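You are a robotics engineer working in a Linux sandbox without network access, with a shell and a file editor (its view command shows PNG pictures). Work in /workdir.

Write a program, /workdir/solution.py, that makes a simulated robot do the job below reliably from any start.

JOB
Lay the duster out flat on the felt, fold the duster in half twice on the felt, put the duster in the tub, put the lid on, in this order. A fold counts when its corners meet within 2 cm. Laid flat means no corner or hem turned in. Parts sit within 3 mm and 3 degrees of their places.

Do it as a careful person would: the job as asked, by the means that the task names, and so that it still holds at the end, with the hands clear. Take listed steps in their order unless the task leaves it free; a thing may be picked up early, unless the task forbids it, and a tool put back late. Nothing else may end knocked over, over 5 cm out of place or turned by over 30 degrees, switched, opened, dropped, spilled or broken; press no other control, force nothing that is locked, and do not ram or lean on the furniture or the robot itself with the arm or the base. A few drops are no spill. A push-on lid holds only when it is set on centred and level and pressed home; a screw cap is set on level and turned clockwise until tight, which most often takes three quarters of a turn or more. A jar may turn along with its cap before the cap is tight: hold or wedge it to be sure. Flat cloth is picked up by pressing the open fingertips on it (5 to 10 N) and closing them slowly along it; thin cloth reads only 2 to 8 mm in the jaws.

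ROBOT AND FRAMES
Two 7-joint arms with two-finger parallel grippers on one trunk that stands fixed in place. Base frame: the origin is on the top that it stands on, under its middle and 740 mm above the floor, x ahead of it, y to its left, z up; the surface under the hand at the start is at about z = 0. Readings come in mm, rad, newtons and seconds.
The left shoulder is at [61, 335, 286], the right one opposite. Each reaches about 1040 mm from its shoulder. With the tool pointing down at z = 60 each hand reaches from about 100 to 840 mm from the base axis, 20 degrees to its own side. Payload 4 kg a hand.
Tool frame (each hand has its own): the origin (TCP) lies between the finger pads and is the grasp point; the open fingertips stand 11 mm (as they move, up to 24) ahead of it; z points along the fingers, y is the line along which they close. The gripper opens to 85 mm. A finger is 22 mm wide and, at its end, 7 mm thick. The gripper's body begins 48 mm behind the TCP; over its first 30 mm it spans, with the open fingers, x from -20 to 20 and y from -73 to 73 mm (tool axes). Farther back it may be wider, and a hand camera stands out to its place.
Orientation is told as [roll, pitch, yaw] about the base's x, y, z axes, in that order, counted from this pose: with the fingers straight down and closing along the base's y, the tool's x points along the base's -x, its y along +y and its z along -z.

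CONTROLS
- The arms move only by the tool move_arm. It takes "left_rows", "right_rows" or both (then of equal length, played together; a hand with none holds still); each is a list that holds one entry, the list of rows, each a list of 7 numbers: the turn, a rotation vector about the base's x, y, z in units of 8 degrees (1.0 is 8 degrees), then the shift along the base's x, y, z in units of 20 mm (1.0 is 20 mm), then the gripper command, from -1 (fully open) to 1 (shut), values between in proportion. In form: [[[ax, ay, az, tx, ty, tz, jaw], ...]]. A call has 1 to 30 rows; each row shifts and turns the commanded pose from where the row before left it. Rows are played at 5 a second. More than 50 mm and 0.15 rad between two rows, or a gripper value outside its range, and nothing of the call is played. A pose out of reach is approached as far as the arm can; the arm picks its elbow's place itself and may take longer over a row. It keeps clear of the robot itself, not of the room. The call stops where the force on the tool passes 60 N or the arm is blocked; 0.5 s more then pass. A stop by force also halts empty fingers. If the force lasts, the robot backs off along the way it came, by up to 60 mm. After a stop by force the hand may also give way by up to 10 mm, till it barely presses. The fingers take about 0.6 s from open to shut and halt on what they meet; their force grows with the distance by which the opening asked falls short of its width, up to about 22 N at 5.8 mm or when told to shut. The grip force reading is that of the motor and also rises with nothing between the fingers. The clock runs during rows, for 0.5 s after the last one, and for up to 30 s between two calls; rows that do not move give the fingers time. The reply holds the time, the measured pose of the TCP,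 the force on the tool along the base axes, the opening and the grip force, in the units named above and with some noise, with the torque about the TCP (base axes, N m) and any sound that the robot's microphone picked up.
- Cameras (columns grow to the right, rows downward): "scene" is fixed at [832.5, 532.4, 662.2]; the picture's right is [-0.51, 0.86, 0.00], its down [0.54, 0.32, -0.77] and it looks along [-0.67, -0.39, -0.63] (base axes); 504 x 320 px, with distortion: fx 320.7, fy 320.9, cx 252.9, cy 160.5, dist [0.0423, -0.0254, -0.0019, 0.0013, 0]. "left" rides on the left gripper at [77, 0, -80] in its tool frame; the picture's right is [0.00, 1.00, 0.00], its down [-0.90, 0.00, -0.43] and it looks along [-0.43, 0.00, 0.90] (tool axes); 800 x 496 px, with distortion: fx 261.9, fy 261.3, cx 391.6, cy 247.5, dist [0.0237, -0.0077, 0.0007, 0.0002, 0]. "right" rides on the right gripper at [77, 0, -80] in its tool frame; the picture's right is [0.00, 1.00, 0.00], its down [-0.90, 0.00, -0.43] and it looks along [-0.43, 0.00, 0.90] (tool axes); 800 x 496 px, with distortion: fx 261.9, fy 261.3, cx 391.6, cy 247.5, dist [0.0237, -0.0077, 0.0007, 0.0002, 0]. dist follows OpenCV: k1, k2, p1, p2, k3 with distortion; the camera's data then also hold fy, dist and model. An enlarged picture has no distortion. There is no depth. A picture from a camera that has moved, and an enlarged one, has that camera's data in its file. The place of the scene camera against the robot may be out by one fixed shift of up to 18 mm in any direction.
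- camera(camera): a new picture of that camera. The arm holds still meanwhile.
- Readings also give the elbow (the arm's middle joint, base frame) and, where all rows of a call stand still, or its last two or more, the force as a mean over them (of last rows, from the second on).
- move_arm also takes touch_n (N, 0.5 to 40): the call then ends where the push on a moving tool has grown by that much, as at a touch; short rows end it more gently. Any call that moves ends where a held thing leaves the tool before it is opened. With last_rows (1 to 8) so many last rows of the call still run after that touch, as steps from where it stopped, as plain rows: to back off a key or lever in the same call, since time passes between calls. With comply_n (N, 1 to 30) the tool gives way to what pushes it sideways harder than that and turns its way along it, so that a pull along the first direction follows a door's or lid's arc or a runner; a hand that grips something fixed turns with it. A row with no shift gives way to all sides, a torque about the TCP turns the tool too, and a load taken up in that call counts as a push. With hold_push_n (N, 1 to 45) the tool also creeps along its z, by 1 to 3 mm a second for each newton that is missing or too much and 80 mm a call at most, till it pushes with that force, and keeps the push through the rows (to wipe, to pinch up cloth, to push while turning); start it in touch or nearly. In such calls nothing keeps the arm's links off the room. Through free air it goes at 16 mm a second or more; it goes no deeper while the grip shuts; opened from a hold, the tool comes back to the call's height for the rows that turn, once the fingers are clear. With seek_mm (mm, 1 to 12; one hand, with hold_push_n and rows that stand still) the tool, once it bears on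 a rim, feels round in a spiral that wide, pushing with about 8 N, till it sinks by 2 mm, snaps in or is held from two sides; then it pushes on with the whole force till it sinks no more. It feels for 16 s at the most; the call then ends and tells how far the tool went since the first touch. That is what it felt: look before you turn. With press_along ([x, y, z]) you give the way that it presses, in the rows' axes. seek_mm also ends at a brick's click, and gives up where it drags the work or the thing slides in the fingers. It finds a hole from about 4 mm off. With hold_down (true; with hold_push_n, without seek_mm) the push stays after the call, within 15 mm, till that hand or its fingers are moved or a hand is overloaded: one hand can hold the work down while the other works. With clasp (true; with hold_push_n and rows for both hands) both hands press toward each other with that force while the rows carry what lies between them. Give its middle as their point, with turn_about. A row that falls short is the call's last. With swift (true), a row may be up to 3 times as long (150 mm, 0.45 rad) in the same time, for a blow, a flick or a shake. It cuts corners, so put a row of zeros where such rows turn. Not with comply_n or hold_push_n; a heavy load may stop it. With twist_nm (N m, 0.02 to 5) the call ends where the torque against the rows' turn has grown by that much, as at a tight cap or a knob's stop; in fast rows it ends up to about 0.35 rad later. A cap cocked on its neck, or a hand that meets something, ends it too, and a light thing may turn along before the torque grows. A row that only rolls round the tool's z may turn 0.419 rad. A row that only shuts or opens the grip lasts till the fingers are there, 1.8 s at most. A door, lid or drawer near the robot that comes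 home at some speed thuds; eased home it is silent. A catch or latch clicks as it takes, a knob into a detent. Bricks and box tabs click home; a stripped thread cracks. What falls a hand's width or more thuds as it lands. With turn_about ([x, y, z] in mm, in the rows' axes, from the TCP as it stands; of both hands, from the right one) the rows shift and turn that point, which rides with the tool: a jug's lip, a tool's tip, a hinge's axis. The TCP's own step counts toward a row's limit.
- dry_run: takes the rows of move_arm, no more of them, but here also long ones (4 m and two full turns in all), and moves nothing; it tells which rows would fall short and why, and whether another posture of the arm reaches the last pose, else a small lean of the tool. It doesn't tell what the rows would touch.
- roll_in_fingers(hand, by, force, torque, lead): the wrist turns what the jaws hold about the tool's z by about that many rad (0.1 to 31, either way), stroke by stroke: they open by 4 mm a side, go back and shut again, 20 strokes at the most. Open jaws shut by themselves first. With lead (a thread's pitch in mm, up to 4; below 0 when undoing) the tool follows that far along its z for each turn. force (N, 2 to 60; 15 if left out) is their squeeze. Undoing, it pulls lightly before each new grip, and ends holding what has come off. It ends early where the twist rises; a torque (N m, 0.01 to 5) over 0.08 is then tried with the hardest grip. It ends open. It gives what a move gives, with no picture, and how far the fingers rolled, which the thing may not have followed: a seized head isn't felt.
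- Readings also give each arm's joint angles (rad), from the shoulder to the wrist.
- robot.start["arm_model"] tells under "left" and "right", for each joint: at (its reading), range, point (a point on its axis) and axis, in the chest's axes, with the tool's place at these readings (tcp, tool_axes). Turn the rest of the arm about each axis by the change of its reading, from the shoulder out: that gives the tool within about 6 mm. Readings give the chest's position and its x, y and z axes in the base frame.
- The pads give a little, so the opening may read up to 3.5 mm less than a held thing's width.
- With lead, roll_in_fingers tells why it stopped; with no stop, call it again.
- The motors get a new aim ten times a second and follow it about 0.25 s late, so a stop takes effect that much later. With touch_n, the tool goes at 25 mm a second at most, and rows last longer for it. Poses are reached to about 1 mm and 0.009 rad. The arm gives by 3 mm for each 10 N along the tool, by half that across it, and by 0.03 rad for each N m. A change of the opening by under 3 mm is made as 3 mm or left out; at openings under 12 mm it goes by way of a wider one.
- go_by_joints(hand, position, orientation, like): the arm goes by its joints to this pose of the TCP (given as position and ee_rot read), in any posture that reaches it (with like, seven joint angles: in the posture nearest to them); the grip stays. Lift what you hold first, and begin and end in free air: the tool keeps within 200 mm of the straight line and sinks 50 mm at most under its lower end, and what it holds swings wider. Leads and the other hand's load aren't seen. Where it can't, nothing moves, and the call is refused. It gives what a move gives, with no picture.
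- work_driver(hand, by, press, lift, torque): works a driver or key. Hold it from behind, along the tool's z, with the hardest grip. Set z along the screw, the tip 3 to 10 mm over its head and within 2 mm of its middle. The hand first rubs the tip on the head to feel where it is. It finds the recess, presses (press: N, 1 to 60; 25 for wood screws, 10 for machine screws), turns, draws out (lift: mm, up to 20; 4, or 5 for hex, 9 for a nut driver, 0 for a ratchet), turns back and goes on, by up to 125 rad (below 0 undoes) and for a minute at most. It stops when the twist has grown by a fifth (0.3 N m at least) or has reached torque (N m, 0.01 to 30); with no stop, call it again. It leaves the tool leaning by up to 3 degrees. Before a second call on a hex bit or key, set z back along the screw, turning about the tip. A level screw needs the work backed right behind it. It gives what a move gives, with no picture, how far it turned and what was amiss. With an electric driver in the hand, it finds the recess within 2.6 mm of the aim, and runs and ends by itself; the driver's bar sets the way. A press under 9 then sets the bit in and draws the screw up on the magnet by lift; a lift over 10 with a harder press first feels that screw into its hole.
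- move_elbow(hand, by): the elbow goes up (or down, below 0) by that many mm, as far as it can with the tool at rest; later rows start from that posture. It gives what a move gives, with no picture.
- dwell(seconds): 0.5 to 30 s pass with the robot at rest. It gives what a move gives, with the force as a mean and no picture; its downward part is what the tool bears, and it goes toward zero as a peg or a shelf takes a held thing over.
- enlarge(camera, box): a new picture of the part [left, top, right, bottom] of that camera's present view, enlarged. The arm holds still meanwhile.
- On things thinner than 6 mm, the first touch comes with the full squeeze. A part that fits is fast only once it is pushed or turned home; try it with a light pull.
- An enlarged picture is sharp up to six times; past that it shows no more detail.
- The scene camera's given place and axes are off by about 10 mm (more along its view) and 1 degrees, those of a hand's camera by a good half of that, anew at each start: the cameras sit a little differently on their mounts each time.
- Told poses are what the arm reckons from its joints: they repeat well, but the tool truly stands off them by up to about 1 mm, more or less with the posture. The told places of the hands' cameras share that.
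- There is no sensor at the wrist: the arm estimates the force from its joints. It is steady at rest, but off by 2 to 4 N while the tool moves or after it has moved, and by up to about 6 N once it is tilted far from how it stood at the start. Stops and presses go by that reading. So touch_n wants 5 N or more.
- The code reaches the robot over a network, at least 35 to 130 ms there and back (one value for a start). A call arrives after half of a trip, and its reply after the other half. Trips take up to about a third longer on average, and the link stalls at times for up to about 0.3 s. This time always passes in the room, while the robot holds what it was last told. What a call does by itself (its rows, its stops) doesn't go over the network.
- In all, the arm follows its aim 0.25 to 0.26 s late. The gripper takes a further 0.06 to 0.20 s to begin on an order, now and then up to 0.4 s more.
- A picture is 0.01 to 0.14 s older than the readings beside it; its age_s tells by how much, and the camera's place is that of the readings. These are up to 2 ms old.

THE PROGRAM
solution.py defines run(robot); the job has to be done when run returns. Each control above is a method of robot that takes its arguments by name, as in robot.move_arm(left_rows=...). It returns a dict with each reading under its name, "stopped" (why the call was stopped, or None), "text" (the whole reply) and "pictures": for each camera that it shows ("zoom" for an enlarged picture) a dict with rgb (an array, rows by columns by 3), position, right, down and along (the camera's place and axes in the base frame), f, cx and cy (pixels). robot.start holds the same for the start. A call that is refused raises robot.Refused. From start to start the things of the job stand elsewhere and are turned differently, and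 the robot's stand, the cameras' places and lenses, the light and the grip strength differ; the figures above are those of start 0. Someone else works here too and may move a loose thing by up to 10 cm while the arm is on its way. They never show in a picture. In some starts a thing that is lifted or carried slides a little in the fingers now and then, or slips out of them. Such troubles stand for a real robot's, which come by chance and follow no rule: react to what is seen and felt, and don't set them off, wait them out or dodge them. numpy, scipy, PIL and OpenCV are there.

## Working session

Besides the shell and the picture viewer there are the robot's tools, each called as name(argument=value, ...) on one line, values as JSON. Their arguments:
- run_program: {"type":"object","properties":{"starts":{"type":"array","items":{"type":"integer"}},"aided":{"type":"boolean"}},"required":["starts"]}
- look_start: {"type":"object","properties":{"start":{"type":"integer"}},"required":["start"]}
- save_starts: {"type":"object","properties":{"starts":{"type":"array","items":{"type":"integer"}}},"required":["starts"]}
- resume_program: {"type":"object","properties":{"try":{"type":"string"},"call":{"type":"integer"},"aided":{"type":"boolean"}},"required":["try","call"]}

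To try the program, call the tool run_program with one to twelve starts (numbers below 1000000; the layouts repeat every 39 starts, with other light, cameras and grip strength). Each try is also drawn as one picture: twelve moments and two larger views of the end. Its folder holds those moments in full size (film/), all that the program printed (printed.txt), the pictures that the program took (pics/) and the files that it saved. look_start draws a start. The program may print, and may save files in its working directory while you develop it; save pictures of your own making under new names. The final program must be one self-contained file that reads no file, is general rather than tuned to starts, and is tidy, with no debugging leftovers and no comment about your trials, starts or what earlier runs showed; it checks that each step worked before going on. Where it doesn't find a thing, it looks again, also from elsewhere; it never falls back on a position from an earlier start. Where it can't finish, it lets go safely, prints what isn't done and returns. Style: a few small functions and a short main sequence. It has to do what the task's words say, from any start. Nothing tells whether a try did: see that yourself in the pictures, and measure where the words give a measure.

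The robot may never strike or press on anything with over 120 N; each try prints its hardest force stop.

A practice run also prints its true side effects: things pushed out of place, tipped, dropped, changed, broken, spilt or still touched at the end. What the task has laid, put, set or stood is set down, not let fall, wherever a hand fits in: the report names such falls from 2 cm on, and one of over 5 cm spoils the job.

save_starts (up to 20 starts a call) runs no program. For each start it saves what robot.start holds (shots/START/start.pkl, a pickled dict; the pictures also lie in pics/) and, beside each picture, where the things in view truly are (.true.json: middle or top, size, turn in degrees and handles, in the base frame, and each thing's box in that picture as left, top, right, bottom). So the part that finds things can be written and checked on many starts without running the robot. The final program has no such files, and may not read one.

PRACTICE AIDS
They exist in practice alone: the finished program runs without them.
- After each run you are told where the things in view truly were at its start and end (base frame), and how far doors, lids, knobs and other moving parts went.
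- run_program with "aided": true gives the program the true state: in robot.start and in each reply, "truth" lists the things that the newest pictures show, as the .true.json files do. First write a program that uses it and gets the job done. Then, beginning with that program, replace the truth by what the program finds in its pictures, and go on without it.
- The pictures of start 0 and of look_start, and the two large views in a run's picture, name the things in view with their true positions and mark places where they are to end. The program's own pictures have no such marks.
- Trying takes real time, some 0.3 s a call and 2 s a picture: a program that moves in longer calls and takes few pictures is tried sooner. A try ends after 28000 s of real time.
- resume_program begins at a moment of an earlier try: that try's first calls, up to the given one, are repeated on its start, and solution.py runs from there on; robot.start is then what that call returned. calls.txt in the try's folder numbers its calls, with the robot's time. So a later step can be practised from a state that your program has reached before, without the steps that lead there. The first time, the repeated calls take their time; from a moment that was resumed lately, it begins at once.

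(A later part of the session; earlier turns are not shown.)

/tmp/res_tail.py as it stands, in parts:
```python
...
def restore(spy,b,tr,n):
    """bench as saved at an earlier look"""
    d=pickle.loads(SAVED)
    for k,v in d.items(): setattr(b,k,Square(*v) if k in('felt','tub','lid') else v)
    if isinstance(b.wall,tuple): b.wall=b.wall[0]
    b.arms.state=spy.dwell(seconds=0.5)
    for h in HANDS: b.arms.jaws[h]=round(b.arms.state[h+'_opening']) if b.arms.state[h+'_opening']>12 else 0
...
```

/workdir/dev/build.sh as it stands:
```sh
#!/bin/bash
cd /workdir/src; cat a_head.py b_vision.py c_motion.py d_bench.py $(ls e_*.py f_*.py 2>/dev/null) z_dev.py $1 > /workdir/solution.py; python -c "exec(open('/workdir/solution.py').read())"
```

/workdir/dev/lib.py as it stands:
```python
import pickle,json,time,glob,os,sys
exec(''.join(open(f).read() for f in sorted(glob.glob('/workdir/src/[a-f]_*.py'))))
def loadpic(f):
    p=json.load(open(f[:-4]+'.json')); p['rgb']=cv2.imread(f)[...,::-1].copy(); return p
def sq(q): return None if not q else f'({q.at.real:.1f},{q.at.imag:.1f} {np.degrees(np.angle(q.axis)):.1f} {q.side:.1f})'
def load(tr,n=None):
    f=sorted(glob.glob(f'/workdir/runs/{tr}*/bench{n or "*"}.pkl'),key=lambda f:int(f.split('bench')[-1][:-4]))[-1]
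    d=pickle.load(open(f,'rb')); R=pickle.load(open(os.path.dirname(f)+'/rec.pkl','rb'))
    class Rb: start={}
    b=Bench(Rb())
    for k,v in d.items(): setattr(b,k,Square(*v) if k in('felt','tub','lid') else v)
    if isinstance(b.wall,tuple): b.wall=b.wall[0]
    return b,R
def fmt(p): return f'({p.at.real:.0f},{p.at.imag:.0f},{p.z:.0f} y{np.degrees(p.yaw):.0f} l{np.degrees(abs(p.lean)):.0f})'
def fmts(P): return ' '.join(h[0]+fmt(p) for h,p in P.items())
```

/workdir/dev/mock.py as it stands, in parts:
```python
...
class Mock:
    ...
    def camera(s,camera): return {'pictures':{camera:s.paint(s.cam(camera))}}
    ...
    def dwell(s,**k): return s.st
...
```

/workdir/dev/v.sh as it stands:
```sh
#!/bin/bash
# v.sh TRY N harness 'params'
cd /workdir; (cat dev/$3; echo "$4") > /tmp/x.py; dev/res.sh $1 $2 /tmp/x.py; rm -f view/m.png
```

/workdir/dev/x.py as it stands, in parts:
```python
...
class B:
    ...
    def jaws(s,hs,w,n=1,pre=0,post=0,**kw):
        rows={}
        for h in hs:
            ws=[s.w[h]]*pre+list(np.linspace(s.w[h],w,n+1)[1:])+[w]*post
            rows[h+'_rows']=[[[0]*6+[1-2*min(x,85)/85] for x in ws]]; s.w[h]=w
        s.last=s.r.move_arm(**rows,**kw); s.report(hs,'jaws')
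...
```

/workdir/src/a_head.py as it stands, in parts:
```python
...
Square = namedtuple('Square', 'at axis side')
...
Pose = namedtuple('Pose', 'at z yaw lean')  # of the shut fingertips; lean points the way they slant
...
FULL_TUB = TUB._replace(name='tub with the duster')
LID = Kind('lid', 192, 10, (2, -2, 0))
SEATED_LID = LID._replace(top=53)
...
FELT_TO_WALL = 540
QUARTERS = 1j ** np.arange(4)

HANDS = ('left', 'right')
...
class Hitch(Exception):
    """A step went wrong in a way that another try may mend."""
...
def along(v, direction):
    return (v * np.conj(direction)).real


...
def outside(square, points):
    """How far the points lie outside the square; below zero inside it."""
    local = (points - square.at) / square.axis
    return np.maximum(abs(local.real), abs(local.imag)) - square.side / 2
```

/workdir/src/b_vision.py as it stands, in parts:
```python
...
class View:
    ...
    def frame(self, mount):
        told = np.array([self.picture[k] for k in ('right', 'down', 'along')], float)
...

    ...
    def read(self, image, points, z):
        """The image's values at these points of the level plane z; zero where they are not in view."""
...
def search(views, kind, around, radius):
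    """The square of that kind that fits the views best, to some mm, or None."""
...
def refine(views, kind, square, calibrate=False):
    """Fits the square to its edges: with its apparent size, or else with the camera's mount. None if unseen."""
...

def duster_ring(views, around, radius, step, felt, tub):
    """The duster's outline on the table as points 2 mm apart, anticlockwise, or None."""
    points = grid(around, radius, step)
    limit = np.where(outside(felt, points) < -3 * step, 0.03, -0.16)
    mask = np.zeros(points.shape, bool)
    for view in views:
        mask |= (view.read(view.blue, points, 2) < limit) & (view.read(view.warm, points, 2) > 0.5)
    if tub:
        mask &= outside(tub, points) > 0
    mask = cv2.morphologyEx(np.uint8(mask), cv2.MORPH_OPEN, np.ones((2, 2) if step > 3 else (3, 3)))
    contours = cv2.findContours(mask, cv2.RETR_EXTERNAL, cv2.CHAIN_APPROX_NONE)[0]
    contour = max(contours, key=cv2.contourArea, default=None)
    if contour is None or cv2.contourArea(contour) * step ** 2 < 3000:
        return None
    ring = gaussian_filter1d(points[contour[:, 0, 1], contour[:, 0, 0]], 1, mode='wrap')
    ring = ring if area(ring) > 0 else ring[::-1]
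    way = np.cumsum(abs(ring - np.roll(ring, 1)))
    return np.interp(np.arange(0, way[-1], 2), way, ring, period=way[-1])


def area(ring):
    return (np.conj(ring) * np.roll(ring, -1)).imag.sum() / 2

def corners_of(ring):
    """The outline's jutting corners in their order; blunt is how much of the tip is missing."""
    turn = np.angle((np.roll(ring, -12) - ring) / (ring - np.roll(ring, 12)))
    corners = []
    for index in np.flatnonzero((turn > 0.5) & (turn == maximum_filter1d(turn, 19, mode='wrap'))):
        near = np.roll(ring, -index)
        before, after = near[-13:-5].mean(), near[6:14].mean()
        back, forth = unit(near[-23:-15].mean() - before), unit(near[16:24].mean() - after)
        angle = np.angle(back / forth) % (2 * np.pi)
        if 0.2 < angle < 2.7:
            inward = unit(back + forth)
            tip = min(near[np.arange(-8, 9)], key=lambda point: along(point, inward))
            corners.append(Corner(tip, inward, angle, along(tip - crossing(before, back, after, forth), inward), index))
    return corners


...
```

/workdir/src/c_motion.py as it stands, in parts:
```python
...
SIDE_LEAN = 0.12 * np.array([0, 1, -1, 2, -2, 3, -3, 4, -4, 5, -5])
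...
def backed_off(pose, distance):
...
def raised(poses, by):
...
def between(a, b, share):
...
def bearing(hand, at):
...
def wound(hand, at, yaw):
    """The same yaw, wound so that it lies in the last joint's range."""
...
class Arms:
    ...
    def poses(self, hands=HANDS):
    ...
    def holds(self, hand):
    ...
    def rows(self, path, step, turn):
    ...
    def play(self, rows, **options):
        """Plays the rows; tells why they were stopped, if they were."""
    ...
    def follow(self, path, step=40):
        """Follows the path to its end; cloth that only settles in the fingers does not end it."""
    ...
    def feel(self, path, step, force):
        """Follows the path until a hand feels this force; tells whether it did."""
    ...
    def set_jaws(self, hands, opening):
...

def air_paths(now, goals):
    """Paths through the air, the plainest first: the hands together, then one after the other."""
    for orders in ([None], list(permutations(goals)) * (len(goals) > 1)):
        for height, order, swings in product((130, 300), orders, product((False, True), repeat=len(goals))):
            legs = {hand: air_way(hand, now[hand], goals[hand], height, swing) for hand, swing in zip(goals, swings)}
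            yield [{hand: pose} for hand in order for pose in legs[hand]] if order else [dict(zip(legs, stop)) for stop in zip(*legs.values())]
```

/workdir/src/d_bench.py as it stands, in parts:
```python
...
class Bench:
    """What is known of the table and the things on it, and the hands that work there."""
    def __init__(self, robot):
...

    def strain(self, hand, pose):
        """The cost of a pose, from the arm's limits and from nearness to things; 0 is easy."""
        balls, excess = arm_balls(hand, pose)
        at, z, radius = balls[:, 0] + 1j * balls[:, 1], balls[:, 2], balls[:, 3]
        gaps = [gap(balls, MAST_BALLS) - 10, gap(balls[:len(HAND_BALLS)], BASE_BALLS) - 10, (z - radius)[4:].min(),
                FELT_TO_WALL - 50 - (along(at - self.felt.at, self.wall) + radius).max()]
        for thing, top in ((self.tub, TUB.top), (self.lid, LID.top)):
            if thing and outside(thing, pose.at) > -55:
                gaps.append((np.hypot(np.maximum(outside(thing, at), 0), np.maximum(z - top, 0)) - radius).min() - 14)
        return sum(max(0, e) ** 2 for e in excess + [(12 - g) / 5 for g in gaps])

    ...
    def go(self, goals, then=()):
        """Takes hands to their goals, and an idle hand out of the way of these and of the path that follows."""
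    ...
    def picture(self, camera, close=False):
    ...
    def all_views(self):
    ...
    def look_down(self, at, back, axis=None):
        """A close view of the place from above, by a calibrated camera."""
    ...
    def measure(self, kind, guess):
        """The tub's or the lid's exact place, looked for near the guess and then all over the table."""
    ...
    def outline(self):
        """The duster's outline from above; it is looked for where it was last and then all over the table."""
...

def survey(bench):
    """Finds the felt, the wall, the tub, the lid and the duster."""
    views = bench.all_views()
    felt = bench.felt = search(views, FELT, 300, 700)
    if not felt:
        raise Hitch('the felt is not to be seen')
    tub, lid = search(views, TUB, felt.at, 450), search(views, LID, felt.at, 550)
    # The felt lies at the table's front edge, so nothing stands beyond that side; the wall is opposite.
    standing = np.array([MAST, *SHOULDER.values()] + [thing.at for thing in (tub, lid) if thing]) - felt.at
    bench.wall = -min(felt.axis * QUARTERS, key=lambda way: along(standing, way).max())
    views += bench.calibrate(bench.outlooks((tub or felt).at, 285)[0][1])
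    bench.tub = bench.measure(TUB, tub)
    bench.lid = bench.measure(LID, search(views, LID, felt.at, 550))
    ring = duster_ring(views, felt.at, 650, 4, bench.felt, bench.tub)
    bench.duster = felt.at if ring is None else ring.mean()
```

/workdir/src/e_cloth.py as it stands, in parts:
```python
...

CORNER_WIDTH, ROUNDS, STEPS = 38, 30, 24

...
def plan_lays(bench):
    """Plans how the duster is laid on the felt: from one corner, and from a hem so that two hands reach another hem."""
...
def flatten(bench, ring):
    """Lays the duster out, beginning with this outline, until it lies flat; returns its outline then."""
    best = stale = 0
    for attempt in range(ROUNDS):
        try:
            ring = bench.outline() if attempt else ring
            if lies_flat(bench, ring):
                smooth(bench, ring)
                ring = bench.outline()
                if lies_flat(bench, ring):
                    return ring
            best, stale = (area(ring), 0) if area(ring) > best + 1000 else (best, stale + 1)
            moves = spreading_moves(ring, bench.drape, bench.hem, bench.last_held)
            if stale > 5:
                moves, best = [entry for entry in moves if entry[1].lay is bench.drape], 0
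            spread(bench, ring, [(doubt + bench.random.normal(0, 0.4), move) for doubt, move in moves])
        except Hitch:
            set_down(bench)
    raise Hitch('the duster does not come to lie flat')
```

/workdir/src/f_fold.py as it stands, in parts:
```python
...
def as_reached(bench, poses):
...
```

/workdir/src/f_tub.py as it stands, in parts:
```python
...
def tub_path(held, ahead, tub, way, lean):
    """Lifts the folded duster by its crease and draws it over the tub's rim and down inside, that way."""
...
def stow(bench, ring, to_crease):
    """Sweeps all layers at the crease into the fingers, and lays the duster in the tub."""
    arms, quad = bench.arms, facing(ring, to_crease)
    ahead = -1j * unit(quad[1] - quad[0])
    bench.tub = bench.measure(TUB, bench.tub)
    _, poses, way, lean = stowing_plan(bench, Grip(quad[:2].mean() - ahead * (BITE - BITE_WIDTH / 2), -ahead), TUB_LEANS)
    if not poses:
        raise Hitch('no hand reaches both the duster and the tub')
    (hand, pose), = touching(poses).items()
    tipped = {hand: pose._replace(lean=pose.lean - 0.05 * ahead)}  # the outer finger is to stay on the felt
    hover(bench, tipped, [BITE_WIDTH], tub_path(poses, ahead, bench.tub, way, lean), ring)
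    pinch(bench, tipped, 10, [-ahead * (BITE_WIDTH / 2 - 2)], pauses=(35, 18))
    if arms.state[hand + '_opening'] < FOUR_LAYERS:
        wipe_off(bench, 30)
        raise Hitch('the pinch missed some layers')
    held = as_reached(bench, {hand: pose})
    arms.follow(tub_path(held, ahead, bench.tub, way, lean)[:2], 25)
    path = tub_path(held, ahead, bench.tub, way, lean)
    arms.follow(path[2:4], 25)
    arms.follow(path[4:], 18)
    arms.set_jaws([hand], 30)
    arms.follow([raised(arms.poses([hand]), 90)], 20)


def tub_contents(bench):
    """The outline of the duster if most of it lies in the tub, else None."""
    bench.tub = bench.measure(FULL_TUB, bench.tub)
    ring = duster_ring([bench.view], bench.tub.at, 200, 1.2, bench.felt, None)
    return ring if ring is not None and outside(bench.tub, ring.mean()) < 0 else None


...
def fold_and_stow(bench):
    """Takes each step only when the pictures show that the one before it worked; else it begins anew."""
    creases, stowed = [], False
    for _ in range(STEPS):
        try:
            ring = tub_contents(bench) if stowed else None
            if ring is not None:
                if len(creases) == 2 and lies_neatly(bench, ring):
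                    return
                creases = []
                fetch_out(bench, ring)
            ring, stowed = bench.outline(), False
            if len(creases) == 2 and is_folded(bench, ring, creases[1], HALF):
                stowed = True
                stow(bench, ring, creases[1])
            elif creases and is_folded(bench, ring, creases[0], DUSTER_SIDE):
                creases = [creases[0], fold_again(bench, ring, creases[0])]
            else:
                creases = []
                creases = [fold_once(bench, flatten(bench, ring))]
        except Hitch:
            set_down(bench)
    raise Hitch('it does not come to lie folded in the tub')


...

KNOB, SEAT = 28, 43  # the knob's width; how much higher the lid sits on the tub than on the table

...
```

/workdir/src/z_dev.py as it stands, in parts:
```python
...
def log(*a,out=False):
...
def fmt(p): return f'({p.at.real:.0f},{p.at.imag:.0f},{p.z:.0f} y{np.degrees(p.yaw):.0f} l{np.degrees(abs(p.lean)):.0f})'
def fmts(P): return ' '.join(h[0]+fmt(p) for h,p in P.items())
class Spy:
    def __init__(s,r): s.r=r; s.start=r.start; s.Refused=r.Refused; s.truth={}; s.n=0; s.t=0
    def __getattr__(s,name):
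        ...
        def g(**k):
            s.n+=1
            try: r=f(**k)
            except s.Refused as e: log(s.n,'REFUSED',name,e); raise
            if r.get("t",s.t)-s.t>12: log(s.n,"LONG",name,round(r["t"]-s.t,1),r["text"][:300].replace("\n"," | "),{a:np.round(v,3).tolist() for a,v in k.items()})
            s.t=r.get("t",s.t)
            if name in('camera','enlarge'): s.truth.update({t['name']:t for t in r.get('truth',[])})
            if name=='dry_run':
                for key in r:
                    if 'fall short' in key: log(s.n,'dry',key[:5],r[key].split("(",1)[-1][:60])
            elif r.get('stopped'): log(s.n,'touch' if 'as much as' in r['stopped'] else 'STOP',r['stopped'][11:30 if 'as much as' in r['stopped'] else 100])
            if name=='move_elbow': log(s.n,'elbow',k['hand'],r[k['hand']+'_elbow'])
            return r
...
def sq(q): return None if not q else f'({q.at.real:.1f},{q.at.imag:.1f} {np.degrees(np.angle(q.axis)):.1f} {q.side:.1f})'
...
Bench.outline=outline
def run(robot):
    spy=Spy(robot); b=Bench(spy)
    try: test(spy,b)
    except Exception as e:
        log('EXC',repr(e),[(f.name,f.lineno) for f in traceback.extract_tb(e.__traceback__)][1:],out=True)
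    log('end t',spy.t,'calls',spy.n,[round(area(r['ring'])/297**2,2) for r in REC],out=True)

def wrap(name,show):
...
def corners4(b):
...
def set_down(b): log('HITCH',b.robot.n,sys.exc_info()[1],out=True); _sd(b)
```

View /workdir/runs/078_start2/film.png

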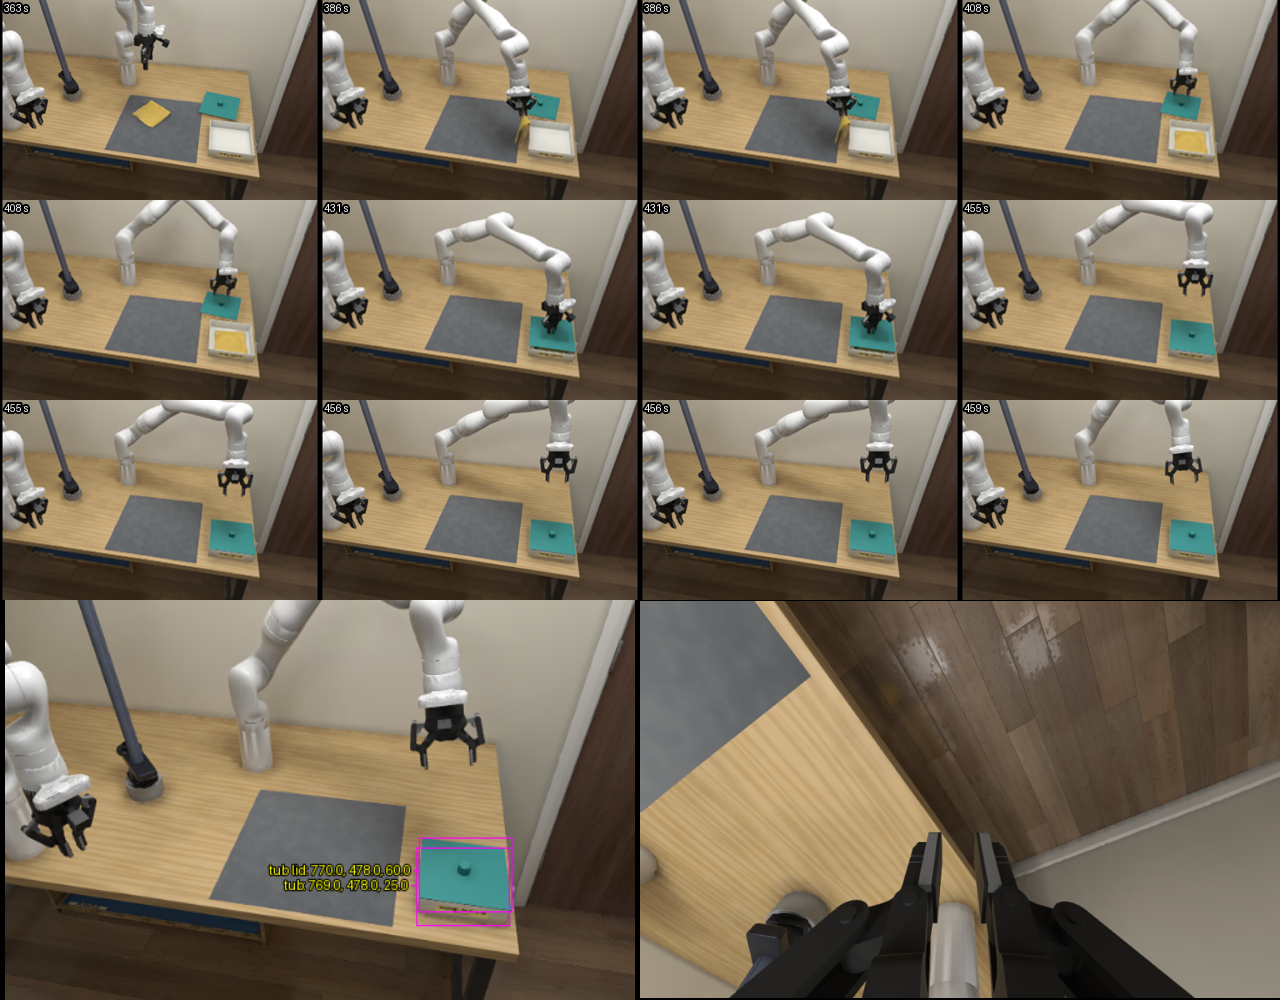

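```bash
cd /workdir/src && python - <<'E'
s=open('f_tub.py').read()
old=s[s.index("    held = as_reached(bench, {hand: pose})\n"):s.index("def tub_contents")]
new='''    lay_in_tub(bench, as_reached(bench, {hand: pose}), ahead, way, lean)


def lay_in_tub(bench, held, ahead, way, lean):
    """Draws the duster over the rim, looks whether the tub still stands there, and lowers it inside."""
    arms, (hand,) = bench.arms, held
    for _ in range(4):
        path = tub_path(held, ahead, bench.tub, way, lean)
        arms.follow(path[:4], 25)
        arms.follow(path[4:7], 18)
        seen = locate(bench.picture(hand), FULL_TUB, bench.tub.at, 130)
        if not seen or abs(seen.at - bench.tub.at) < 9:
            break
        held, ahead, bench.tub = arms.poses(held), way, seen
        way = max(seen.axis * QUARTERS, key=lambda quarter: along(quarter, ahead))
    if arms.feel(path[7:], 5, 12) and arms.pose(hand).z > 25:
        raise Hitch('the hand met the tub')
    arms.set_jaws([hand], 30)
    arms.follow([raised(arms.poses(held), 70)], 20)


'''
s=s.replace(old,new)
s=s[:s.index("KNOB, SEAT")]+'''KNOB = 28
ASKEW_LID = LID._replace(top=33)


def sized_up(view, kind, seen):
    """The true place of a lid that was looked for at the kind's height, and its true height, from its apparent size."""
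    x, y, z = view.frame(view.mount)[0]
    scale = kind.side / seen.side
    return Square(complex(x, y) + (seen.at - complex(x, y)) * scale, seen.axis, kind.side), z - (z - kind.top) * scale


def find_lid(bench):
    """The lid and the height of its top: on the table, on the tub, or roughly where it leans on something."""
    for attempt in range(6):
        view = bench.look_down(bench.lid.at, 270, bench.lid.axis)
        rough = search([view], ASKEW_LID, bench.lid.at, 130)
        if rough and abs(rough.at - bench.lid.at) < 35:
            seen = refine([view], ASKEW_LID, rough)
            if seen or attempt > 1:
                return sized_up(view, ASKEW_LID, seen) if seen else (rough, ASKEW_LID.top)
        bench.lid = rough or search(bench.all_views(), ASKEW_LID, bench.felt.at, 550) or bench.tub
    raise Hitch('the lid is not to be seen')


def moved_with(pose, lid, goal, about=0):
    """The hand's pose that puts the lid square on the goal's place, by a turn of about that much."""
    turn = about + np.angle((goal.axis / lid.axis / np.exp(1j * about)) ** 4) / 4
    return Pose(goal.at + (pose.at - lid.at) * np.exp(1j * turn), pose.z, pose.yaw + turn, pose.lean * np.exp(1j * turn))


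def lid_plan(bench, lid, top, goal):
    """The hand, its pose at the knob just over the lid's plate, and its turn for taking the lid to the goal."""
    found = []
    for hand, heading, lean, quarter in product(HANDS, np.arange(12) * np.pi / 6, SIDE_LEAN, QUARTERS):
        turn = np.angle(goal.axis * quarter / lid.axis)
        if abs(turn) < 2:
            knob = Pose(lid.at, top + 14 + 11 * abs(lean), wound(hand, lid.at, heading), lean * np.exp(1j * heading))
            take = backed_off(knob, -12)
            put = moved_with(take, lid, goal, turn)
            strain = max(bench.strain(hand, pose._replace(z=110)) for pose in (take, between(take, put, 0.5), put))
            found.append((strain + 12 * lean ** 2 + abs(turn) / 2, hand, take, turn))
    return min(found, key=cost_of)[1:]


def grip_knob(bench, hand, take, lid, top):
    """Lowers the open fingers round the knob while the lid is seen to stay, and shuts them."""
    arms = bench.arms
    arms.jaws[hand] = 66
    bench.go({hand: backed_off(take, 55)})
    for back in (30, 0):
        seen = locate(bench.picture(hand), LID._replace(top=top), lid.at, 130)
        if not seen or abs(seen.at - lid.at) > (15 if top == ASKEW_LID.top else 5):
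            raise Hitch('the lid has been moved')
        arms.feel([{hand: backed_off(take, back)}], 5, 9)
    arms.set_jaws([hand], KNOB + 6)
    arms.set_jaws([hand], 0)
    if abs(arms.state[hand + '_opening'] - KNOB) > 5:
        raise Hitch('the knob was missed')


def lower_lid(bench, hand, goal, top, turn=0):
    """Carries the gripped lid over the goal, squares it by sight, and presses it down; tells if it came to that height."""
    arms, pose = bench.arms, bench.arms.pose(hand)
    clear = pose._replace(z=max(pose.z + 10, 82))
    arms.follow([{hand: clear}, {hand: moved_with(clear, bench.lid, goal, turn)}], 20)
    pose, view = arms.pose(hand), bench.picture(hand)
    kind = LID._replace(top=pose.z - 3)
    bench.lid, height = sized_up(view, kind, locate(view, kind, pose.at, 30) or goal._replace(side=LID.side))
    home = moved_with(pose, bench.lid, goal)._replace(z=pose.z - height + top)
    arms.follow([{hand: home._replace(z=home.z + 14)}], 15)
    arms.feel([{hand: home._replace(z=home.z - 9)}], 3, 15)
    bench.lid = goal
    if 3.5 < arms.pose(hand).z - home.z < 10 and top > LID.top:
        arms.play({hand: [[0] * 6 + [1]] * 2}, hold_push_n=15, seek_mm=5, press_along=[0, 0, -1])
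    return arms.pose(hand).z - home.z < 3.5


def let_go(bench):
    """Sets down what is held, opens the fingers and draws low hands back."""
    arms = bench.arms
    for hand in HANDS:
        if arms.holds(hand) and arms.state[hand + '_contact_force'][2] < 8:
            arms.feel([{hand: arms.pose(hand)._replace(z=6)}], 5, 9)
        if arms.jaws[hand] < 60:
            arms.set_jaws([hand], 60)
        if arms.pose(hand).z < 100:
            arms.play(arms.rows([{hand: backed_off(arms.pose(hand), 50)}], 25, 0.14))


def put_lid_on(bench):
    """Seats the lid on the tub; where it does not go home it is laid on the felt, and tub and lid are measured anew."""
    aside, seated = Square(bench.middle, bench.felt.axis, LID.side), False
    for _ in range(10):
        try:
            lid, top = bench.lid, _ = find_lid(bench)
            if seated and abs(top - SEATED_LID.top) < 5 and abs(lid.at - bench.tub.at) < 15:
                return
            seated, goal = False, aside
            if top < 20:
                goal = bench.tub = bench.measure(FULL_TUB, bench.tub)
            hand, take, turn = lid_plan(bench, lid, top, goal)
            grip_knob(bench, hand, take, lid, top)
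            seated = goal is not aside and lower_lid(bench, hand, goal, SEATED_LID.top, turn)
            if not seated:
                lower_lid(bench, hand, aside, LID.top, turn if goal is aside else 0)
        except Hitch:
            pass
        let_go(bench)
    raise Hitch('it does not go home')


def run(robot):
    bench = Bench(robot)
    for step, undone in ((survey, 'nothing is done'), (fold_and_stow, 'the duster is not put away and the lid is not on'),
                         (put_lid_on, 'the lid is not on')):
        try:
            step(bench)
        except (Hitch, robot.Refused) as hitch:
            print(f'Unfinished, {undone}: {hitch}.')
            return let_go(bench)
    print('The duster lies folded in the tub and the lid is on.')
'''
open('f_tub.py','w').write(s)
s=open('b_vision.py').read()
s=s.replace('''def duster_ring(''','''def locate(view, kind, around, radius):
    """The square of that kind near that place, as exactly as the view shows it, or None."""
    rough = search([view], kind, around, radius)
    return rough and (refine([view], kind, rough) or rough)


def duster_ring(''')
s=s.replace("\n\n\n\ndef corners_of","\n\n\ndef corners_of")
open('b_vision.py','w').write(s)
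s=open('c_motion.py').read()
s=s.replace("\n\n\n\ndef air_paths","\n\n\ndef air_paths")
open('c_motion.py','w').write(s)
s=open('d_bench.py').read()
s=s.replace("    bench.duster = felt.at if ring is None else ring.mean()","    bench.duster = felt.at if ring is None else ring.mean()\n    plan_lays(bench)")
if not s.startswith('\n\n'): s='\n'+s
open('d_bench.py','w').write(s)
s=open('z_dev.py').read()
s=s.replace("def run(robot):\n    spy=Spy(robot); b=Bench(spy)\n    try: test(spy,b)","_run=run\ndef run(robot):\n    spy=Spy(robot); b=Bench(spy)\n    try: test(spy,b) if 'test' in globals() else _run(spy)")
s=s.replace("""            if r.get("t",s.t)-s.t>12: log(s.n,"LONG",name,round(r["t"]-s.t,1),r["text"][:300].replace("\\n"," | "),{a:np.round(v,3).tolist() for a,v in k.items()})\n""","""            if r.get("t",s.t)-s.t>14: log(s.n,"LONG",name,round(r["t"]-s.t,1))\n            s.last=r\n""")
s+='''
wrap('locate',lambda r,v,k,at,*a:f'{k.name} {k.top:.0f} {sq(r)} off {abs(r.at-at) if r else -1:.1f}')
wrap('sized_up',lambda r,*a:f'{sq(r[0])} top {r[1]:.1f}')
wrap('lower_lid',lambda r,b,h,*a:f'{r} {fmt(b.arms.pose(h))} F{b.arms.state[h+"_contact_force"]} n{b.robot.n}')
wrap('stowing_plan_',None) if 0 else 0
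_ln=lies_neatly
def lies_neatly(b,ring):
    r=_ln(b,ring); sd=cv2.minAreaRect(np.float32(np.c_[ring.real,ring.imag]))[1]
    log(f'  neat? {int(r)} n{b.robot.n} {sd[0]:.0f}x{sd[1]:.0f} fill {area(ring)/np.prod(sd):.2f} out {outside(b.tub,ring).max():.0f}',corners4(b),out=True); return r
_hi=Hitch.__init__
def hi(s,m):
    _hi(s,m); log('hitch:',m,[f.name for f in traceback.extract_stack()[-5:-1]],SPY[0].n if SPY else '',*([SPY[0].last['text'].replace('\\n',' | ')[:900]] if 'get there' in m else []))
Hitch.__init__=hi
SPY=[]
'''
s=s.replace("def __init__(s,r): s.r=r;","def __init__(s,r): SPY[:]=[s]; s.r=r;")
open('z_dev.py','w').write(s)
E
grep -n "lid, top = bench.lid" f_tub.py; cd /workdir; cat > dev/y1.py <<'E'
def test(spy,b):
    restore(spy,b,0,0); O=22-28j; ring=b.outline(); plan_lays(b)
    stow(b,ring,np.exp(1j*np.radians(105))); ring=tub_contents(b); lies_neatly(b,ring)
    put_lid_on(b); log('done',spy.truth.get('tub lid'),spy.truth.get('tub'),out=True)
E
dev/v.sh 075_start2 25 y1.py ""
```

```text
216:            lid, top = bench.lid, _ = find_lid(bench)
```

resume_program(try="075_start2", call=188, aided=true)

```text
start 2: the program ran to its end; ended at 463 s after 63 calls; force stops 0; side effects: none; picture: runs/079_start2/film.png
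truly, at the start (base frame, mm): duster middle [199.0, 77.0, 17.0], its own corners [[311.0, 62.0, 5.0], [261.0, -10.0, 6.0], [125.0, 131.0, 1.0], [252.0, 153.0, 4.0]], 29% lying open; felt top [474.0, 276.0, 0.0], turned 45.0 degrees; duster tub top [768.0, 477.0, 4.0], turned 46.0 degrees; tub middle [768.0, 477.0, 25.0], turned 46.0 degrees; tub lid middle [545.0, 630.0, 17.0], turned -54.0 degrees
truly, at the end (base frame, mm): felt top [474.0, 276.0, 0.0], turned 45.0 degrees; tub middle [768.0, 478.0, 25.0], turned 46.0 degrees; tub lid middle [769.0, 478.0, 60.0], turned -44.0 degrees
[95]   neat? 1 n24 150x157 fill 0.93 out -6 [16, 26, 18, 24, 36, 10]
[137] done {'name': 'tub lid', 'centre': [769.0, 478.0, 60.0], 'size': [192.0, 192.0, 34.0], 'yaw': -44.0, 'tilt': 0, 'foot_top_z': [43.0, 77.0]} {'name': 'tub', 'centre': [768.0, 478.0, 25.0], 'size': [190.0, 190.0, 50.0], 'yaw': 46.0, 'tilt': 0, 'foot_top_z': [0.0, 50.0]}
[137] end t 463.0 calls 63 [(0.26)]
```

```bash
cd /workdir && cut -c1-1100 $(ls -d runs/* | tail -1)/log.txt
```

```text
[1] 1 LONG dwell 364.7
[4] #1 n4 t367 area 0.255 open 0.27 [(85, 6), (91, 2), (82, 3), (96, 2)]
[44]   pinched n 15 [('l', 6.4, (2.2), 10.1)]
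[70]   locate tub with the duster 50 (766.9,477.1 45.8 190.8) off 0.2 0s
[95]   neat? 1 n24 150x157 fill 0.93 out -6 [16, 26, 18, 24, 36, 10]
[97]   sized_up (544.5,630.2 36.2 192.0) top 9.7 0s
[101]   lid_plan left(546,630,13 y-180 l7) turn 0.17 1s
[105]   locate lid 10 (544.4,629.8 36.2 192.3) off 0.4 0s
[107]   locate lid 10 (571.8,672.6 39.3 192.3) off 50.4 0s
[107] hitch: the lid has been moved ['run', 'test', 'put_lid_on', 'grip_knob'] 35
[113]   sized_up (571.7,672.7 39.3 192.0) top 9.5 0s
[117]   lid_plan left(573,673,13 y-180 l7) turn 0.11 1s
[121]   locate lid 9 (571.5,672.6 39.3 192.3) off 0.3 0s
[123]   locate lid 9 (571.7,672.6 39.2 193.2) off 0.1 0s
[130]   locate lid 79 (767.2,476.0 45.5 192.9) off 2.6 0s
[130]   sized_up (767.5,476.0 45.5 192.0) top 79.8 0s
[133]   lower_lid True (771,479,56 y-173 l7) F[-3.0, -1.5, 12.5] n58 7s
[137]   sized_up (768.1,478.5 46.0 192.0) top 52.1 0s
[137] done {'name': 'tub lid', 'centre': [769.0, 478.0, 60.0], 'size': [192.0, 192.0, 34.0], 'yaw': -44.0, 'tilt': 0, 'foot_top_z': [43.0, 77.0]} {'name': 'tub', 'centre': [768.0, 478.0, 25.0], 'size': [190.0, 190.0, 50.0], 'yaw': 46.0, 'tilt': 0, 'foot_top_z': [0.0, 50.0]}
[137] end t 463.0 calls 63 [(0.26)]
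```

```bash
cd /workdir/src && python - <<'E'
s=open('f_tub.py').read()
s=s.replace("            lid, top = bench.lid, _ = find_lid(bench)\n","            lid, top = find_lid(bench)\n            bench.lid = lid\n")
s=s.replace("    for _ in range(STEPS):\n","    while bench.has_time():\n")
open('f_tub.py','w').write(s)
s=open('e_cloth.py').read()
s=s.replace("CORNER_WIDTH, ROUNDS, STEPS = 38, 30, 24","CORNER_WIDTH = 38")
s=s.replace('''    for attempt in range(ROUNDS):
        try:
            ring = bench.outline() if attempt else ring
''','''    while bench.has_time():
        try:
            ring = bench.outline() if ring is None else ring
''')
s=s.replace('''        except Hitch:
            set_down(bench)
    raise Hitch('the duster does not come''','''        except Hitch:
            set_down(bench)
        ring = None
    raise Hitch('the duster does not come''')
open('e_cloth.py','w').write(s)
s=open('a_head.py').read()
s=s.replace("QUARTERS = ","PATIENCE = 2400  # seconds for the work on the duster\nQUARTERS = ",1)
open('a_head.py','w').write(s)
s=open('d_bench.py').read()
s=s.replace('''    def strain(self''','''    def has_time(self):
        self.arms.state = self.robot.dwell(seconds=0.5)
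        return self.arms.state['t'] < PATIENCE

    def strain(self''')
s=s.replace('''def survey(bench):
    """Finds the felt''','''def survey(bench):
    """Looks for the things, and where one is missed, again with the cameras higher up and turned."""
    for turn in (0.6, -0.6, 1.2, 0):
        try:
            return find_things(bench)
        except Hitch:
            bench.arms.play(bench.arms.rows([{hand: pose._replace(z=330, yaw=bearing(hand, pose.at) - np.pi + turn)
                                              for hand, pose in bench.arms.poses().items()}], 40, 0.14))
    find_things(bench)


def find_things(bench):
    """Finds the felt''')
open('d_bench.py','w').write(s)
s=open('z_dev.py').read()
s=s.replace("wrap('stowing_plan_',None) if 0 else 0\n","")
s=s.replace("            s.n+=1\n","            s.n+=1\n            if s.t>LIMIT: raise SystemError('time limit')\n")
s+='''
LIMIT=800
_lt=lay_in_tub
def lay_in_tub(b,held,*a):
    b.robot.camera(camera='scene'); h,=held; log('  stow pinch',h,b.arms.state[h+'_opening'],corners4(b),fmts(held),out=True); _lt(b,held,*a)
_lo=locate
def locate(v,k,*a):
    r=_lo(v,k,*a)
    if k is FULL_TUB: S=SPY[0]; log('  at rim',S.last['left_opening'],S.last['right_opening'],corners4(type('B',(),dict(robot=S))),out=True)
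    return r
_sm=smooth
def smooth(b,ring): log('  smooth n',b.robot.n); _sm(b,ring)
'''
open('z_dev.py','w').write(s)
E
cd /workdir; dev/build.sh
```

```text
(no output)
```

run_program(starts=[0,3,5,6,7,10], aided=true)

```text
start 0: the program ran to its end; ended at 801 s after 460 calls; force stops 0; side effects: duster on the floor; picture: runs/080_start0/film.png
truly, at the start (base frame, mm): duster middle [-9.0, -154.0, 16.0], its own corners [[81.0, -175.0, 1.0], [29.0, -241.0, 6.0], [-81.0, -88.0, 1.0], [52.0, -79.0, 4.0]], 28% lying open; felt top [262.0, 64.0, 0.0], turned 45.0 degrees; duster tub top [531.0, 183.0, 4.0], turned 128.0 degrees; tub middle [531.0, 183.0, 25.0], turned 128.0 degrees; tub lid middle [313.0, 358.0, 17.0], turned 27.0 degrees
truly, at the end (base frame, mm): duster middle [441.0, -20.0, -730.0], its own corners [[578.0, -144.0, -739.0], [480.0, 120.0, -739.0], [350.0, -36.0, -739.0], [426.0, -81.0, -739.0]], 45% lying open; felt top [262.0, 64.0, 0.0], turned 45.0 degrees; duster tub top [531.0, 183.0, 4.0], turned 128.0 degrees; tub middle [531.0, 183.0, 25.0], turned 128.0 degrees; tub lid middle [313.0, 358.0, 17.0], turned 27.0 degrees
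[687] HITCH 192 the duster slipped out of the fingers
[732] HITCH 229 the pinch took nothing
[747] HITCH 243 the pinch took nothing
[764] HITCH 257 the pinch took nothing
[794] HITCH 283 the pinch took nothing
[812] HITCH 297 the pinch took nothing
[839] HITCH 328 the duster is not to be seen
[861] HITCH 355 the duster is not to be seen
[889] HITCH 380 the pinch took nothing
[918] HITCH 403 the pinch took nothing
[938] HITCH 417 the pinch took nothing
[961] HITCH 431 the pinch took nothing
[984] HITCH 445 the pinch took nothing
[1004] HITCH 459 the pinch took nothing
[1004] EXC SystemError('time limit') [('run', 1361), ('fold_and_stow', 1236), ('flatten', 958), ('set_down', 1450), ('set_down', 811), ('set_jaws', 428), ('play', 402), ('g', 1383)]
[1004] end t 800.7 calls 461 [(0.26), (0.33), (0.36), (0.39), (0.86), (0.3), (0.3), (0.38), (0.28), (0.33), (0.38), (0.05), (0.05), (0.05), (0.05), (0.05), (0.05), (0.05), (0.05), (0.05), (0.05), (0.05)]

start 3: the program ran to its end; ended at 802 s after 439 calls; force stops 0; side effects: duster is still touched; picture: runs/080_start3/film.png
truly, at the start (base frame, mm): duster middle [198.0, 102.0, 16.0], its own corners [[288.0, 113.0, 1.0], [261.0, 27.0, 4.0], [107.0, 148.0, 1.0], [240.0, 172.0, 1.0]], 26% lying open; felt top [474.0, 276.0, 0.0], turned 45.0 degrees; duster tub top [730.0, 424.0, 4.0], turned 50.0 degrees; tub middle [730.0, 424.0, 25.0], turned 50.0 degrees; tub lid middle [480.0, 622.0, 17.0], turned -123.0 degrees
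truly, at the end (base frame, mm): duster middle [404.0, 530.0, 354.0], its own corners [[412.0, 514.0, 268.0], [364.0, 548.0, 319.0], [473.0, 555.0, 262.0], [371.0, 543.0, 291.0]], 14% lying open; felt top [474.0, 276.0, 0.0], turned 45.0 degrees; duster tub top [730.0, 424.0, 4.0], turned 50.0 degrees; tub middle [730.0, 424.0, 25.0], turned 50.0 degrees; tub lid middle [480.0, 622.0, 17.0], turned -123.0 degrees
[243] HITCH 73 the duster slipped out of the fingers
[404] HITCH 130 the pinch took nothing
[497] HITCH 168 the duster slipped out of the fingers
[783] HITCH 255 the duster slipped out of the fingers
[835] HITCH 276 the duster slipped out of the fingers
[1328] EXC SystemError('time limit') [('run', 1361), ('fold_and_stow', 1236), ('flatten', 956), ('spread', 912), ('follow', 409), ('play', 402), ('g', 1383)]
[1328] end t 801.9 calls 440 [(0.24), (0.36), (0.66), (0.92), (0.92), (0.94), (0.96), (0.96), (0.32), (0.36), (0.6), (0.82), (0.92), (0.91), (0.91), (0.92), (0.92), (0.58), (0.74), (0.92), (0.34), (0.25), (0.28)]

start 5: the program ran to its end; ended at 800 s after 378 calls; force stops 0; side effects: none; picture: runs/080_start5/film.png
truly, at the start (base frame, mm): duster middle [-101.0, -161.0, 16.0], its own corners [[-20.0, -154.0, 1.0], [-18.0, -230.0, 16.0], [-194.0, -141.0, 1.0], [-150.0, -82.0, 1.0]], 27% lying open; felt top [262.0, 64.0, 0.0], turned 45.0 degrees; duster tub top [517.0, 169.0, 4.0], turned 37.0 degrees; tub middle [517.0, 169.0, 25.0], turned 37.0 degrees; tub lid middle [263.0, 504.0, 17.0], turned 76.0 degrees
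truly, at the end (base frame, mm): duster middle [228.0, 69.0, 10.0], its own corners [[149.0, 225.0, 1.0], [222.0, 68.0, 1.0], [323.0, -104.0, 1.0], [258.0, 67.0, 8.0]], 44% lying open; felt top [262.0, 64.0, 0.0], turned 45.0 degrees; duster tub top [517.0, 169.0, 4.0], turned 37.0 degrees; tub middle [517.0, 169.0, 25.0], turned 37.0 degrees; tub lid middle [263.0, 504.0, 17.0], turned 76.0 degrees
[65] HITCH 27 no clear way for the right and left arm
[826] HITCH 246 the duster slipped out of the fingers
[1060] HITCH 313 the duster slipped out of the fingers
[1273] EXC SystemError('time limit') [('run', 1361), ('fold_and_stow', 1236), ('flatten', 956), ('spread', 907), ('pinch', 1408), ('pinch', 770), ('feel', 424), ('play', 402), ('g', 1383)]
[1273] end t 800.1 calls 379 [(0.25), (0.24), (0.31), (0.4), (0.43), (0.41), (0.42), (0.77), (0.93), (0.91), (0.86), (0.82), (0.93), (0.89), (0.38), (0.42), (0.54), (0.4), (0.4), (0.38), (0.35), (0.42), (0.43)]

start 6: the program ran to its end; ended at 801 s after 401 calls; force stops 0; side effects: duster is still touched; picture: runs/080_start6/film.png
truly, at the start (base frame, mm): duster middle [-54.0, -112.0, 15.0], its own corners [[45.0, -84.0, 1.0], [36.0, -164.0, 2.0], [-136.0, -92.0, 1.0], [-100.0, -30.0, 1.0]], 27% lying open; felt top [262.0, 64.0, 0.0], turned 45.0 degrees; duster tub top [514.0, 185.0, 4.0], turned 55.0 degrees; tub middle [514.0, 185.0, 25.0], turned 55.0 degrees; tub lid middle [307.0, 389.0, 17.0], turned -67.0 degrees
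truly, at the end (base frame, mm): duster middle [298.0, -19.0, 6.0], its own corners [[370.0, 125.0, 1.0], [384.0, 27.0, 0.0], [155.0, -76.0, 10.0], [191.0, -30.0, 1.0]], 49% lying open; felt top [262.0, 64.0, 0.0], turned 45.0 degrees; duster tub top [514.0, 185.0, 4.0], turned 55.0 degrees; tub middle [514.0, 185.0, 25.0], turned 55.0 degrees; tub lid middle [307.0, 389.0, 17.0], turned -67.0 degrees
[67] HITCH 36 no clear way for the right and left arm
[1299] EXC SystemError('time limit') [('run', 1361), ('fold_and_stow', 1236), ('flatten', 956), ('spread', 907), ('pinch', 1408), ('pinch', 772), ('rub', 439), ('play', 402), ('g', 1383)]
[1299] end t 800.9 calls 402 [(0.23), (0.24), (0.33), (0.27), (0.33), (0.42), (0.35), (0.43), (0.43), (0.93), (0.95), (0.96), (0.93), (0.95), (0.93), (0.96), (0.35), (0.44), (0.42), (0.27), (0.37), (0.49)]

start 7: the program ran to its end; ended at 802 s after 373 calls; force stops 0; side effects: duster is still touched; picture: runs/080_start7/film.png
truly, at the start (base frame, mm): duster middle [235.0, 132.0, 16.0], its own corners [[339.0, 106.0, 1.0], [279.0, 40.0, 8.0], [152.0, 202.0, 1.0], [282.0, 224.0, 1.0]], 27% lying open; felt top [544.0, 346.0, 0.0], turned 45.0 degrees; duster tub top [744.0, 489.0, 4.0], turned 54.0 degrees; tub middle [744.0, 489.0, 25.0], turned 54.0 degrees; tub lid middle [565.0, 681.0, 17.0], turned -139.0 degrees
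truly, at the end (base frame, mm): duster middle [526.0, 380.0, 9.0], its own corners [[481.0, 500.0, 1.0], [529.0, 392.0, 8.0], [595.0, 230.0, 1.0], [504.0, 381.0, 5.0]], 36% lying open; felt top [544.0, 346.0, 0.0], turned 45.0 degrees; duster tub top [744.0, 489.0, 4.0], turned 54.0 degrees; tub middle [744.0, 489.0, 25.0], turned 54.0 degrees; tub lid middle [565.0, 681.0, 17.0], turned -139.0 degrees
[353] HITCH 98 the pinch took nothing
[960] HITCH 266 the pinch took nothing
[1041] HITCH 294 the pinch took nothing
[1288] EXC SystemError('time limit') [('run', 1361), ('fold_and_stow', 1236), ('flatten', 956), ('spread', 913), ('wipe_off', 794), ('rub', 439), ('play', 402), ('g', 1383)]
[1288] end t 802.2 calls 374 [(0.24), (0.32), (0.52), (0.33), (0.36), (0.36), (0.39), (0.37), (0.39), (0.36), (0.42), (0.34), (0.31), (0.44), (0.43), (0.46), (0.51), (0.5), (0.33), (0.33), (0.35), (0.64), (0.47), (0.35)]

start 10: the program ran to its end; ended at 801 s after 430 calls; force stops 0; side effects: none; picture: runs/080_start10/film.png
truly, at the start (base frame, mm): duster middle [8.0, -170.0, 15.0], its own corners [[107.0, -190.0, 1.0], [66.0, -264.0, 12.0], [-35.0, -103.0, 1.0], [46.0, -79.0, 1.0]], 27% lying open; felt top [262.0, 64.0, 0.0], turned 45.0 degrees; duster tub top [519.0, 230.0, 4.0], turned 44.0 degrees; tub middle [519.0, 230.0, 25.0], turned 44.0 degrees; tub lid middle [274.0, 375.0, 17.0], turned 66.0 degrees
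truly, at the end (base frame, mm): duster middle [272.0, 54.0, 1.0], its own corners [[267.0, -153.0, 1.0], [474.0, 51.0, 3.0], [280.0, 260.0, 6.0], [66.0, 57.0, 4.0]], 98% lying open; felt top [262.0, 64.0, 0.0], turned 45.0 degrees; duster tub top [519.0, 230.0, 4.0], turned 44.0 degrees; tub middle [519.0, 230.0, 25.0], turned 44.0 degrees; tub lid middle [274.0, 382.0, 17.0], turned 67.0 degrees
[286] HITCH 100 the duster has been moved
[335] HITCH 126 the duster has been moved
[379] HITCH 151 the duster has been moved
[553]   folded? 297 1 n220 len 149 wid 305 way 14 [289, 6, 294, 21, 283, 300]
[596] HITCH 233 the ridge was missed
[611]   folded? 297 1 n241 len 149 wid 291 way 14 [278, 5, 292, 23, 281, 288]
[625] HITCH 244 the duster has been moved
[634]   folded? 297 1 n252 len 149 wid 291 way 14 [278, 5, 292, 23, 281, 288]
[736]   folded? 148 1 n274 len 152 wid 161 way 74 [11, 3, 19, 15, 11, 19]
[773] HITCH 287 the pinch missed some layers
[783]   folded? 148 1 n297 len 147 wid 163 way 74 [4, 9, 19, 15, 10, 18]
[826] HITCH 310 the pinch missed some layers
[836]   folded? 148 0 n320 len 146 wid 166 way 74 [8, 14, 20, 15, 9, 22]
[1121] HITCH 423 the duster has been moved
[1128] EXC SystemError('time limit') [('run', 1361), ('fold_and_stow', 1236), ('flatten', 946), ('outline', 1414), ('outline', 633), ('look_down', 1410), ('look_down', 616), ('view_from', 583), ('go', 554), ('travel', 533), ('follow', 409), ('play', 402), ('g', 1383)]
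[1128] end t 801.3 calls 431 [(0.24), (0.31), (0.5), (0.94), (0.95), (0.95), (0.95), (0.98), (0.49), (0.45), (0.45), (0.25), (0.23), (0.23), (0.68), (0.84), (0.95), (0.97)]
```

```bash
cd /workdir; cat dev/rec.py dev/sheet.py dev/lg.sh
```

```text
# rec.py RUN starts [first last] : montage of recorded looks
exec(open('/workdir/dev/lib.py').read())
run=sys.argv[1]; W=int(os.environ.get('W',250)); cols=int(os.environ.get('C',8)); ims=[]
for s in sys.argv[2].split(','):
    s,_,sel=s.partition(':')
    R=pickle.load(open(glob.glob(f'/workdir/runs/{run}_*start{s}*/rec.pkl')[0] if s else glob.glob(f'/workdir/runs/{run}*/rec.pkl')[0],'rb')); idx=list(range(len(R)))
    if sel: a,_,b=sel.partition('-'); idx=idx[int(a)-1:int(b or a)]
    for i in idx:
        r=R[i]; im=np.ascontiguousarray(r['img'][...,::-1]); n=im.shape[0]
        im=np.clip((im.astype(float)-30)*1.35,0,255).astype(np.uint8)
        px=lambda p:(int(round(((p-r['P0'])/r['ax']).real)),int(round(-((p-r['P0'])/r['ax']).imag)))
        for k,c in enumerate(r['truth'].get('own_corners',[])): cv2.circle(im,px(complex(*c[:2])),7,(0,0,255),2)
        for g in r.get('grips',[]): cv2.drawMarker(im,px(g),(255,0,0),cv2.MARKER_CROSS,22,3)
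        m=r['ring'].mean(); x,y=px(m); h=int(os.environ.get('H',235)); im=cv2.copyMakeBorder(im,400,400,400,400,0)[y+400-h:y+400+h,x+400-h:x+400+h]
        im=cv2.resize(im,(W,W),interpolation=cv2.INTER_AREA); cv2.putText(im,f"{s}#{i+1} {area(r['ring'])/297**2:.2f} {r.get('tag','')}",(3,13),0,0.45,(255,255,255),1); ims.append(im)
    while len(ims)%cols and not os.environ.get('PACK'): ims.append(np.zeros((W,W,3),np.uint8))
while len(ims)%cols: ims.append(np.zeros((W,W,3),np.uint8))
cv2.imwrite('/workdir/view/m.png',np.vstack([np.hstack(ims[i:i+cols]) for i in range(0,len(ims),cols)]))
import pickle, json, numpy as np, cv2
for k in range(0,40,20):
    ims=[]
    for s in range(k,k+20):
        st=pickle.load(open(f'shots/{s}/start.pkl','rb'))
        im=st['pictures']['scene']['rgb'].copy()
        im=cv2.resize(im,(504,320))
        cv2.putText(im,str(s),(5,20),0,0.7,(255,0,0),2)
        ims.append(im)
    sh=np.vstack([np.hstack(ims[i:i+4]) for i in range(0,20,4)])
    cv2.imwrite(f'view/sheet{k}.png',sh[...,::-1])
for s in range(40):
    st=pickle.load(open(f'shots/{s}/start.pkl','rb'))
    th={}
    for c in ('scene','left','right'):
        for t in json.load(open(f'shots/{s}/pics/000_{c}.true.json'))['things']: th[t['name']]=t
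    o=[]
    for n,t in th.items():
        if n=='duster': o.append(f"D {t['centre']} top {t['top_z']} op {t['lies_open']}")
        elif n=='felt': o.append(f"F {t['top']} {t['size'][0]} y{t['yaw']}")
        elif n=='tub': o.append(f"T {t['centre']} {t['size']} y{t['yaw']}")
        elif n=='tub lid': o.append(f"L {t['centre']} {t['size']} y{t['yaw']}")
        elif n!='duster tub': o.append(str(t))
    print(s,' | '.join(o).replace('.0',''))
#!/bin/bash
# lg.sh RUN starts...
r=$1; shift; for s in "$@"; do echo == $s; grep -a -E '#|pinched|stretch|HITCH|STOP|FOLD|EXC' /workdir/runs/${r}_start$s/log.txt | cut -d' ' -f2- | tr -d "()'" | sed 's/ open .*//; s/ area//; s/ t[0-9]* / /; s/pinched n//; s/, [0-9.-]*, [0-9.-]*\([],]\)/\1/g; s/the //g; s/force on tool passed its limit at//; s/readings are.*//; s/stretch/st/; s/did not get there.*//' | tr '\n' ' ' | sed 's/#/\n#/g' | tr -s ' '| cut -c1-190; done
```

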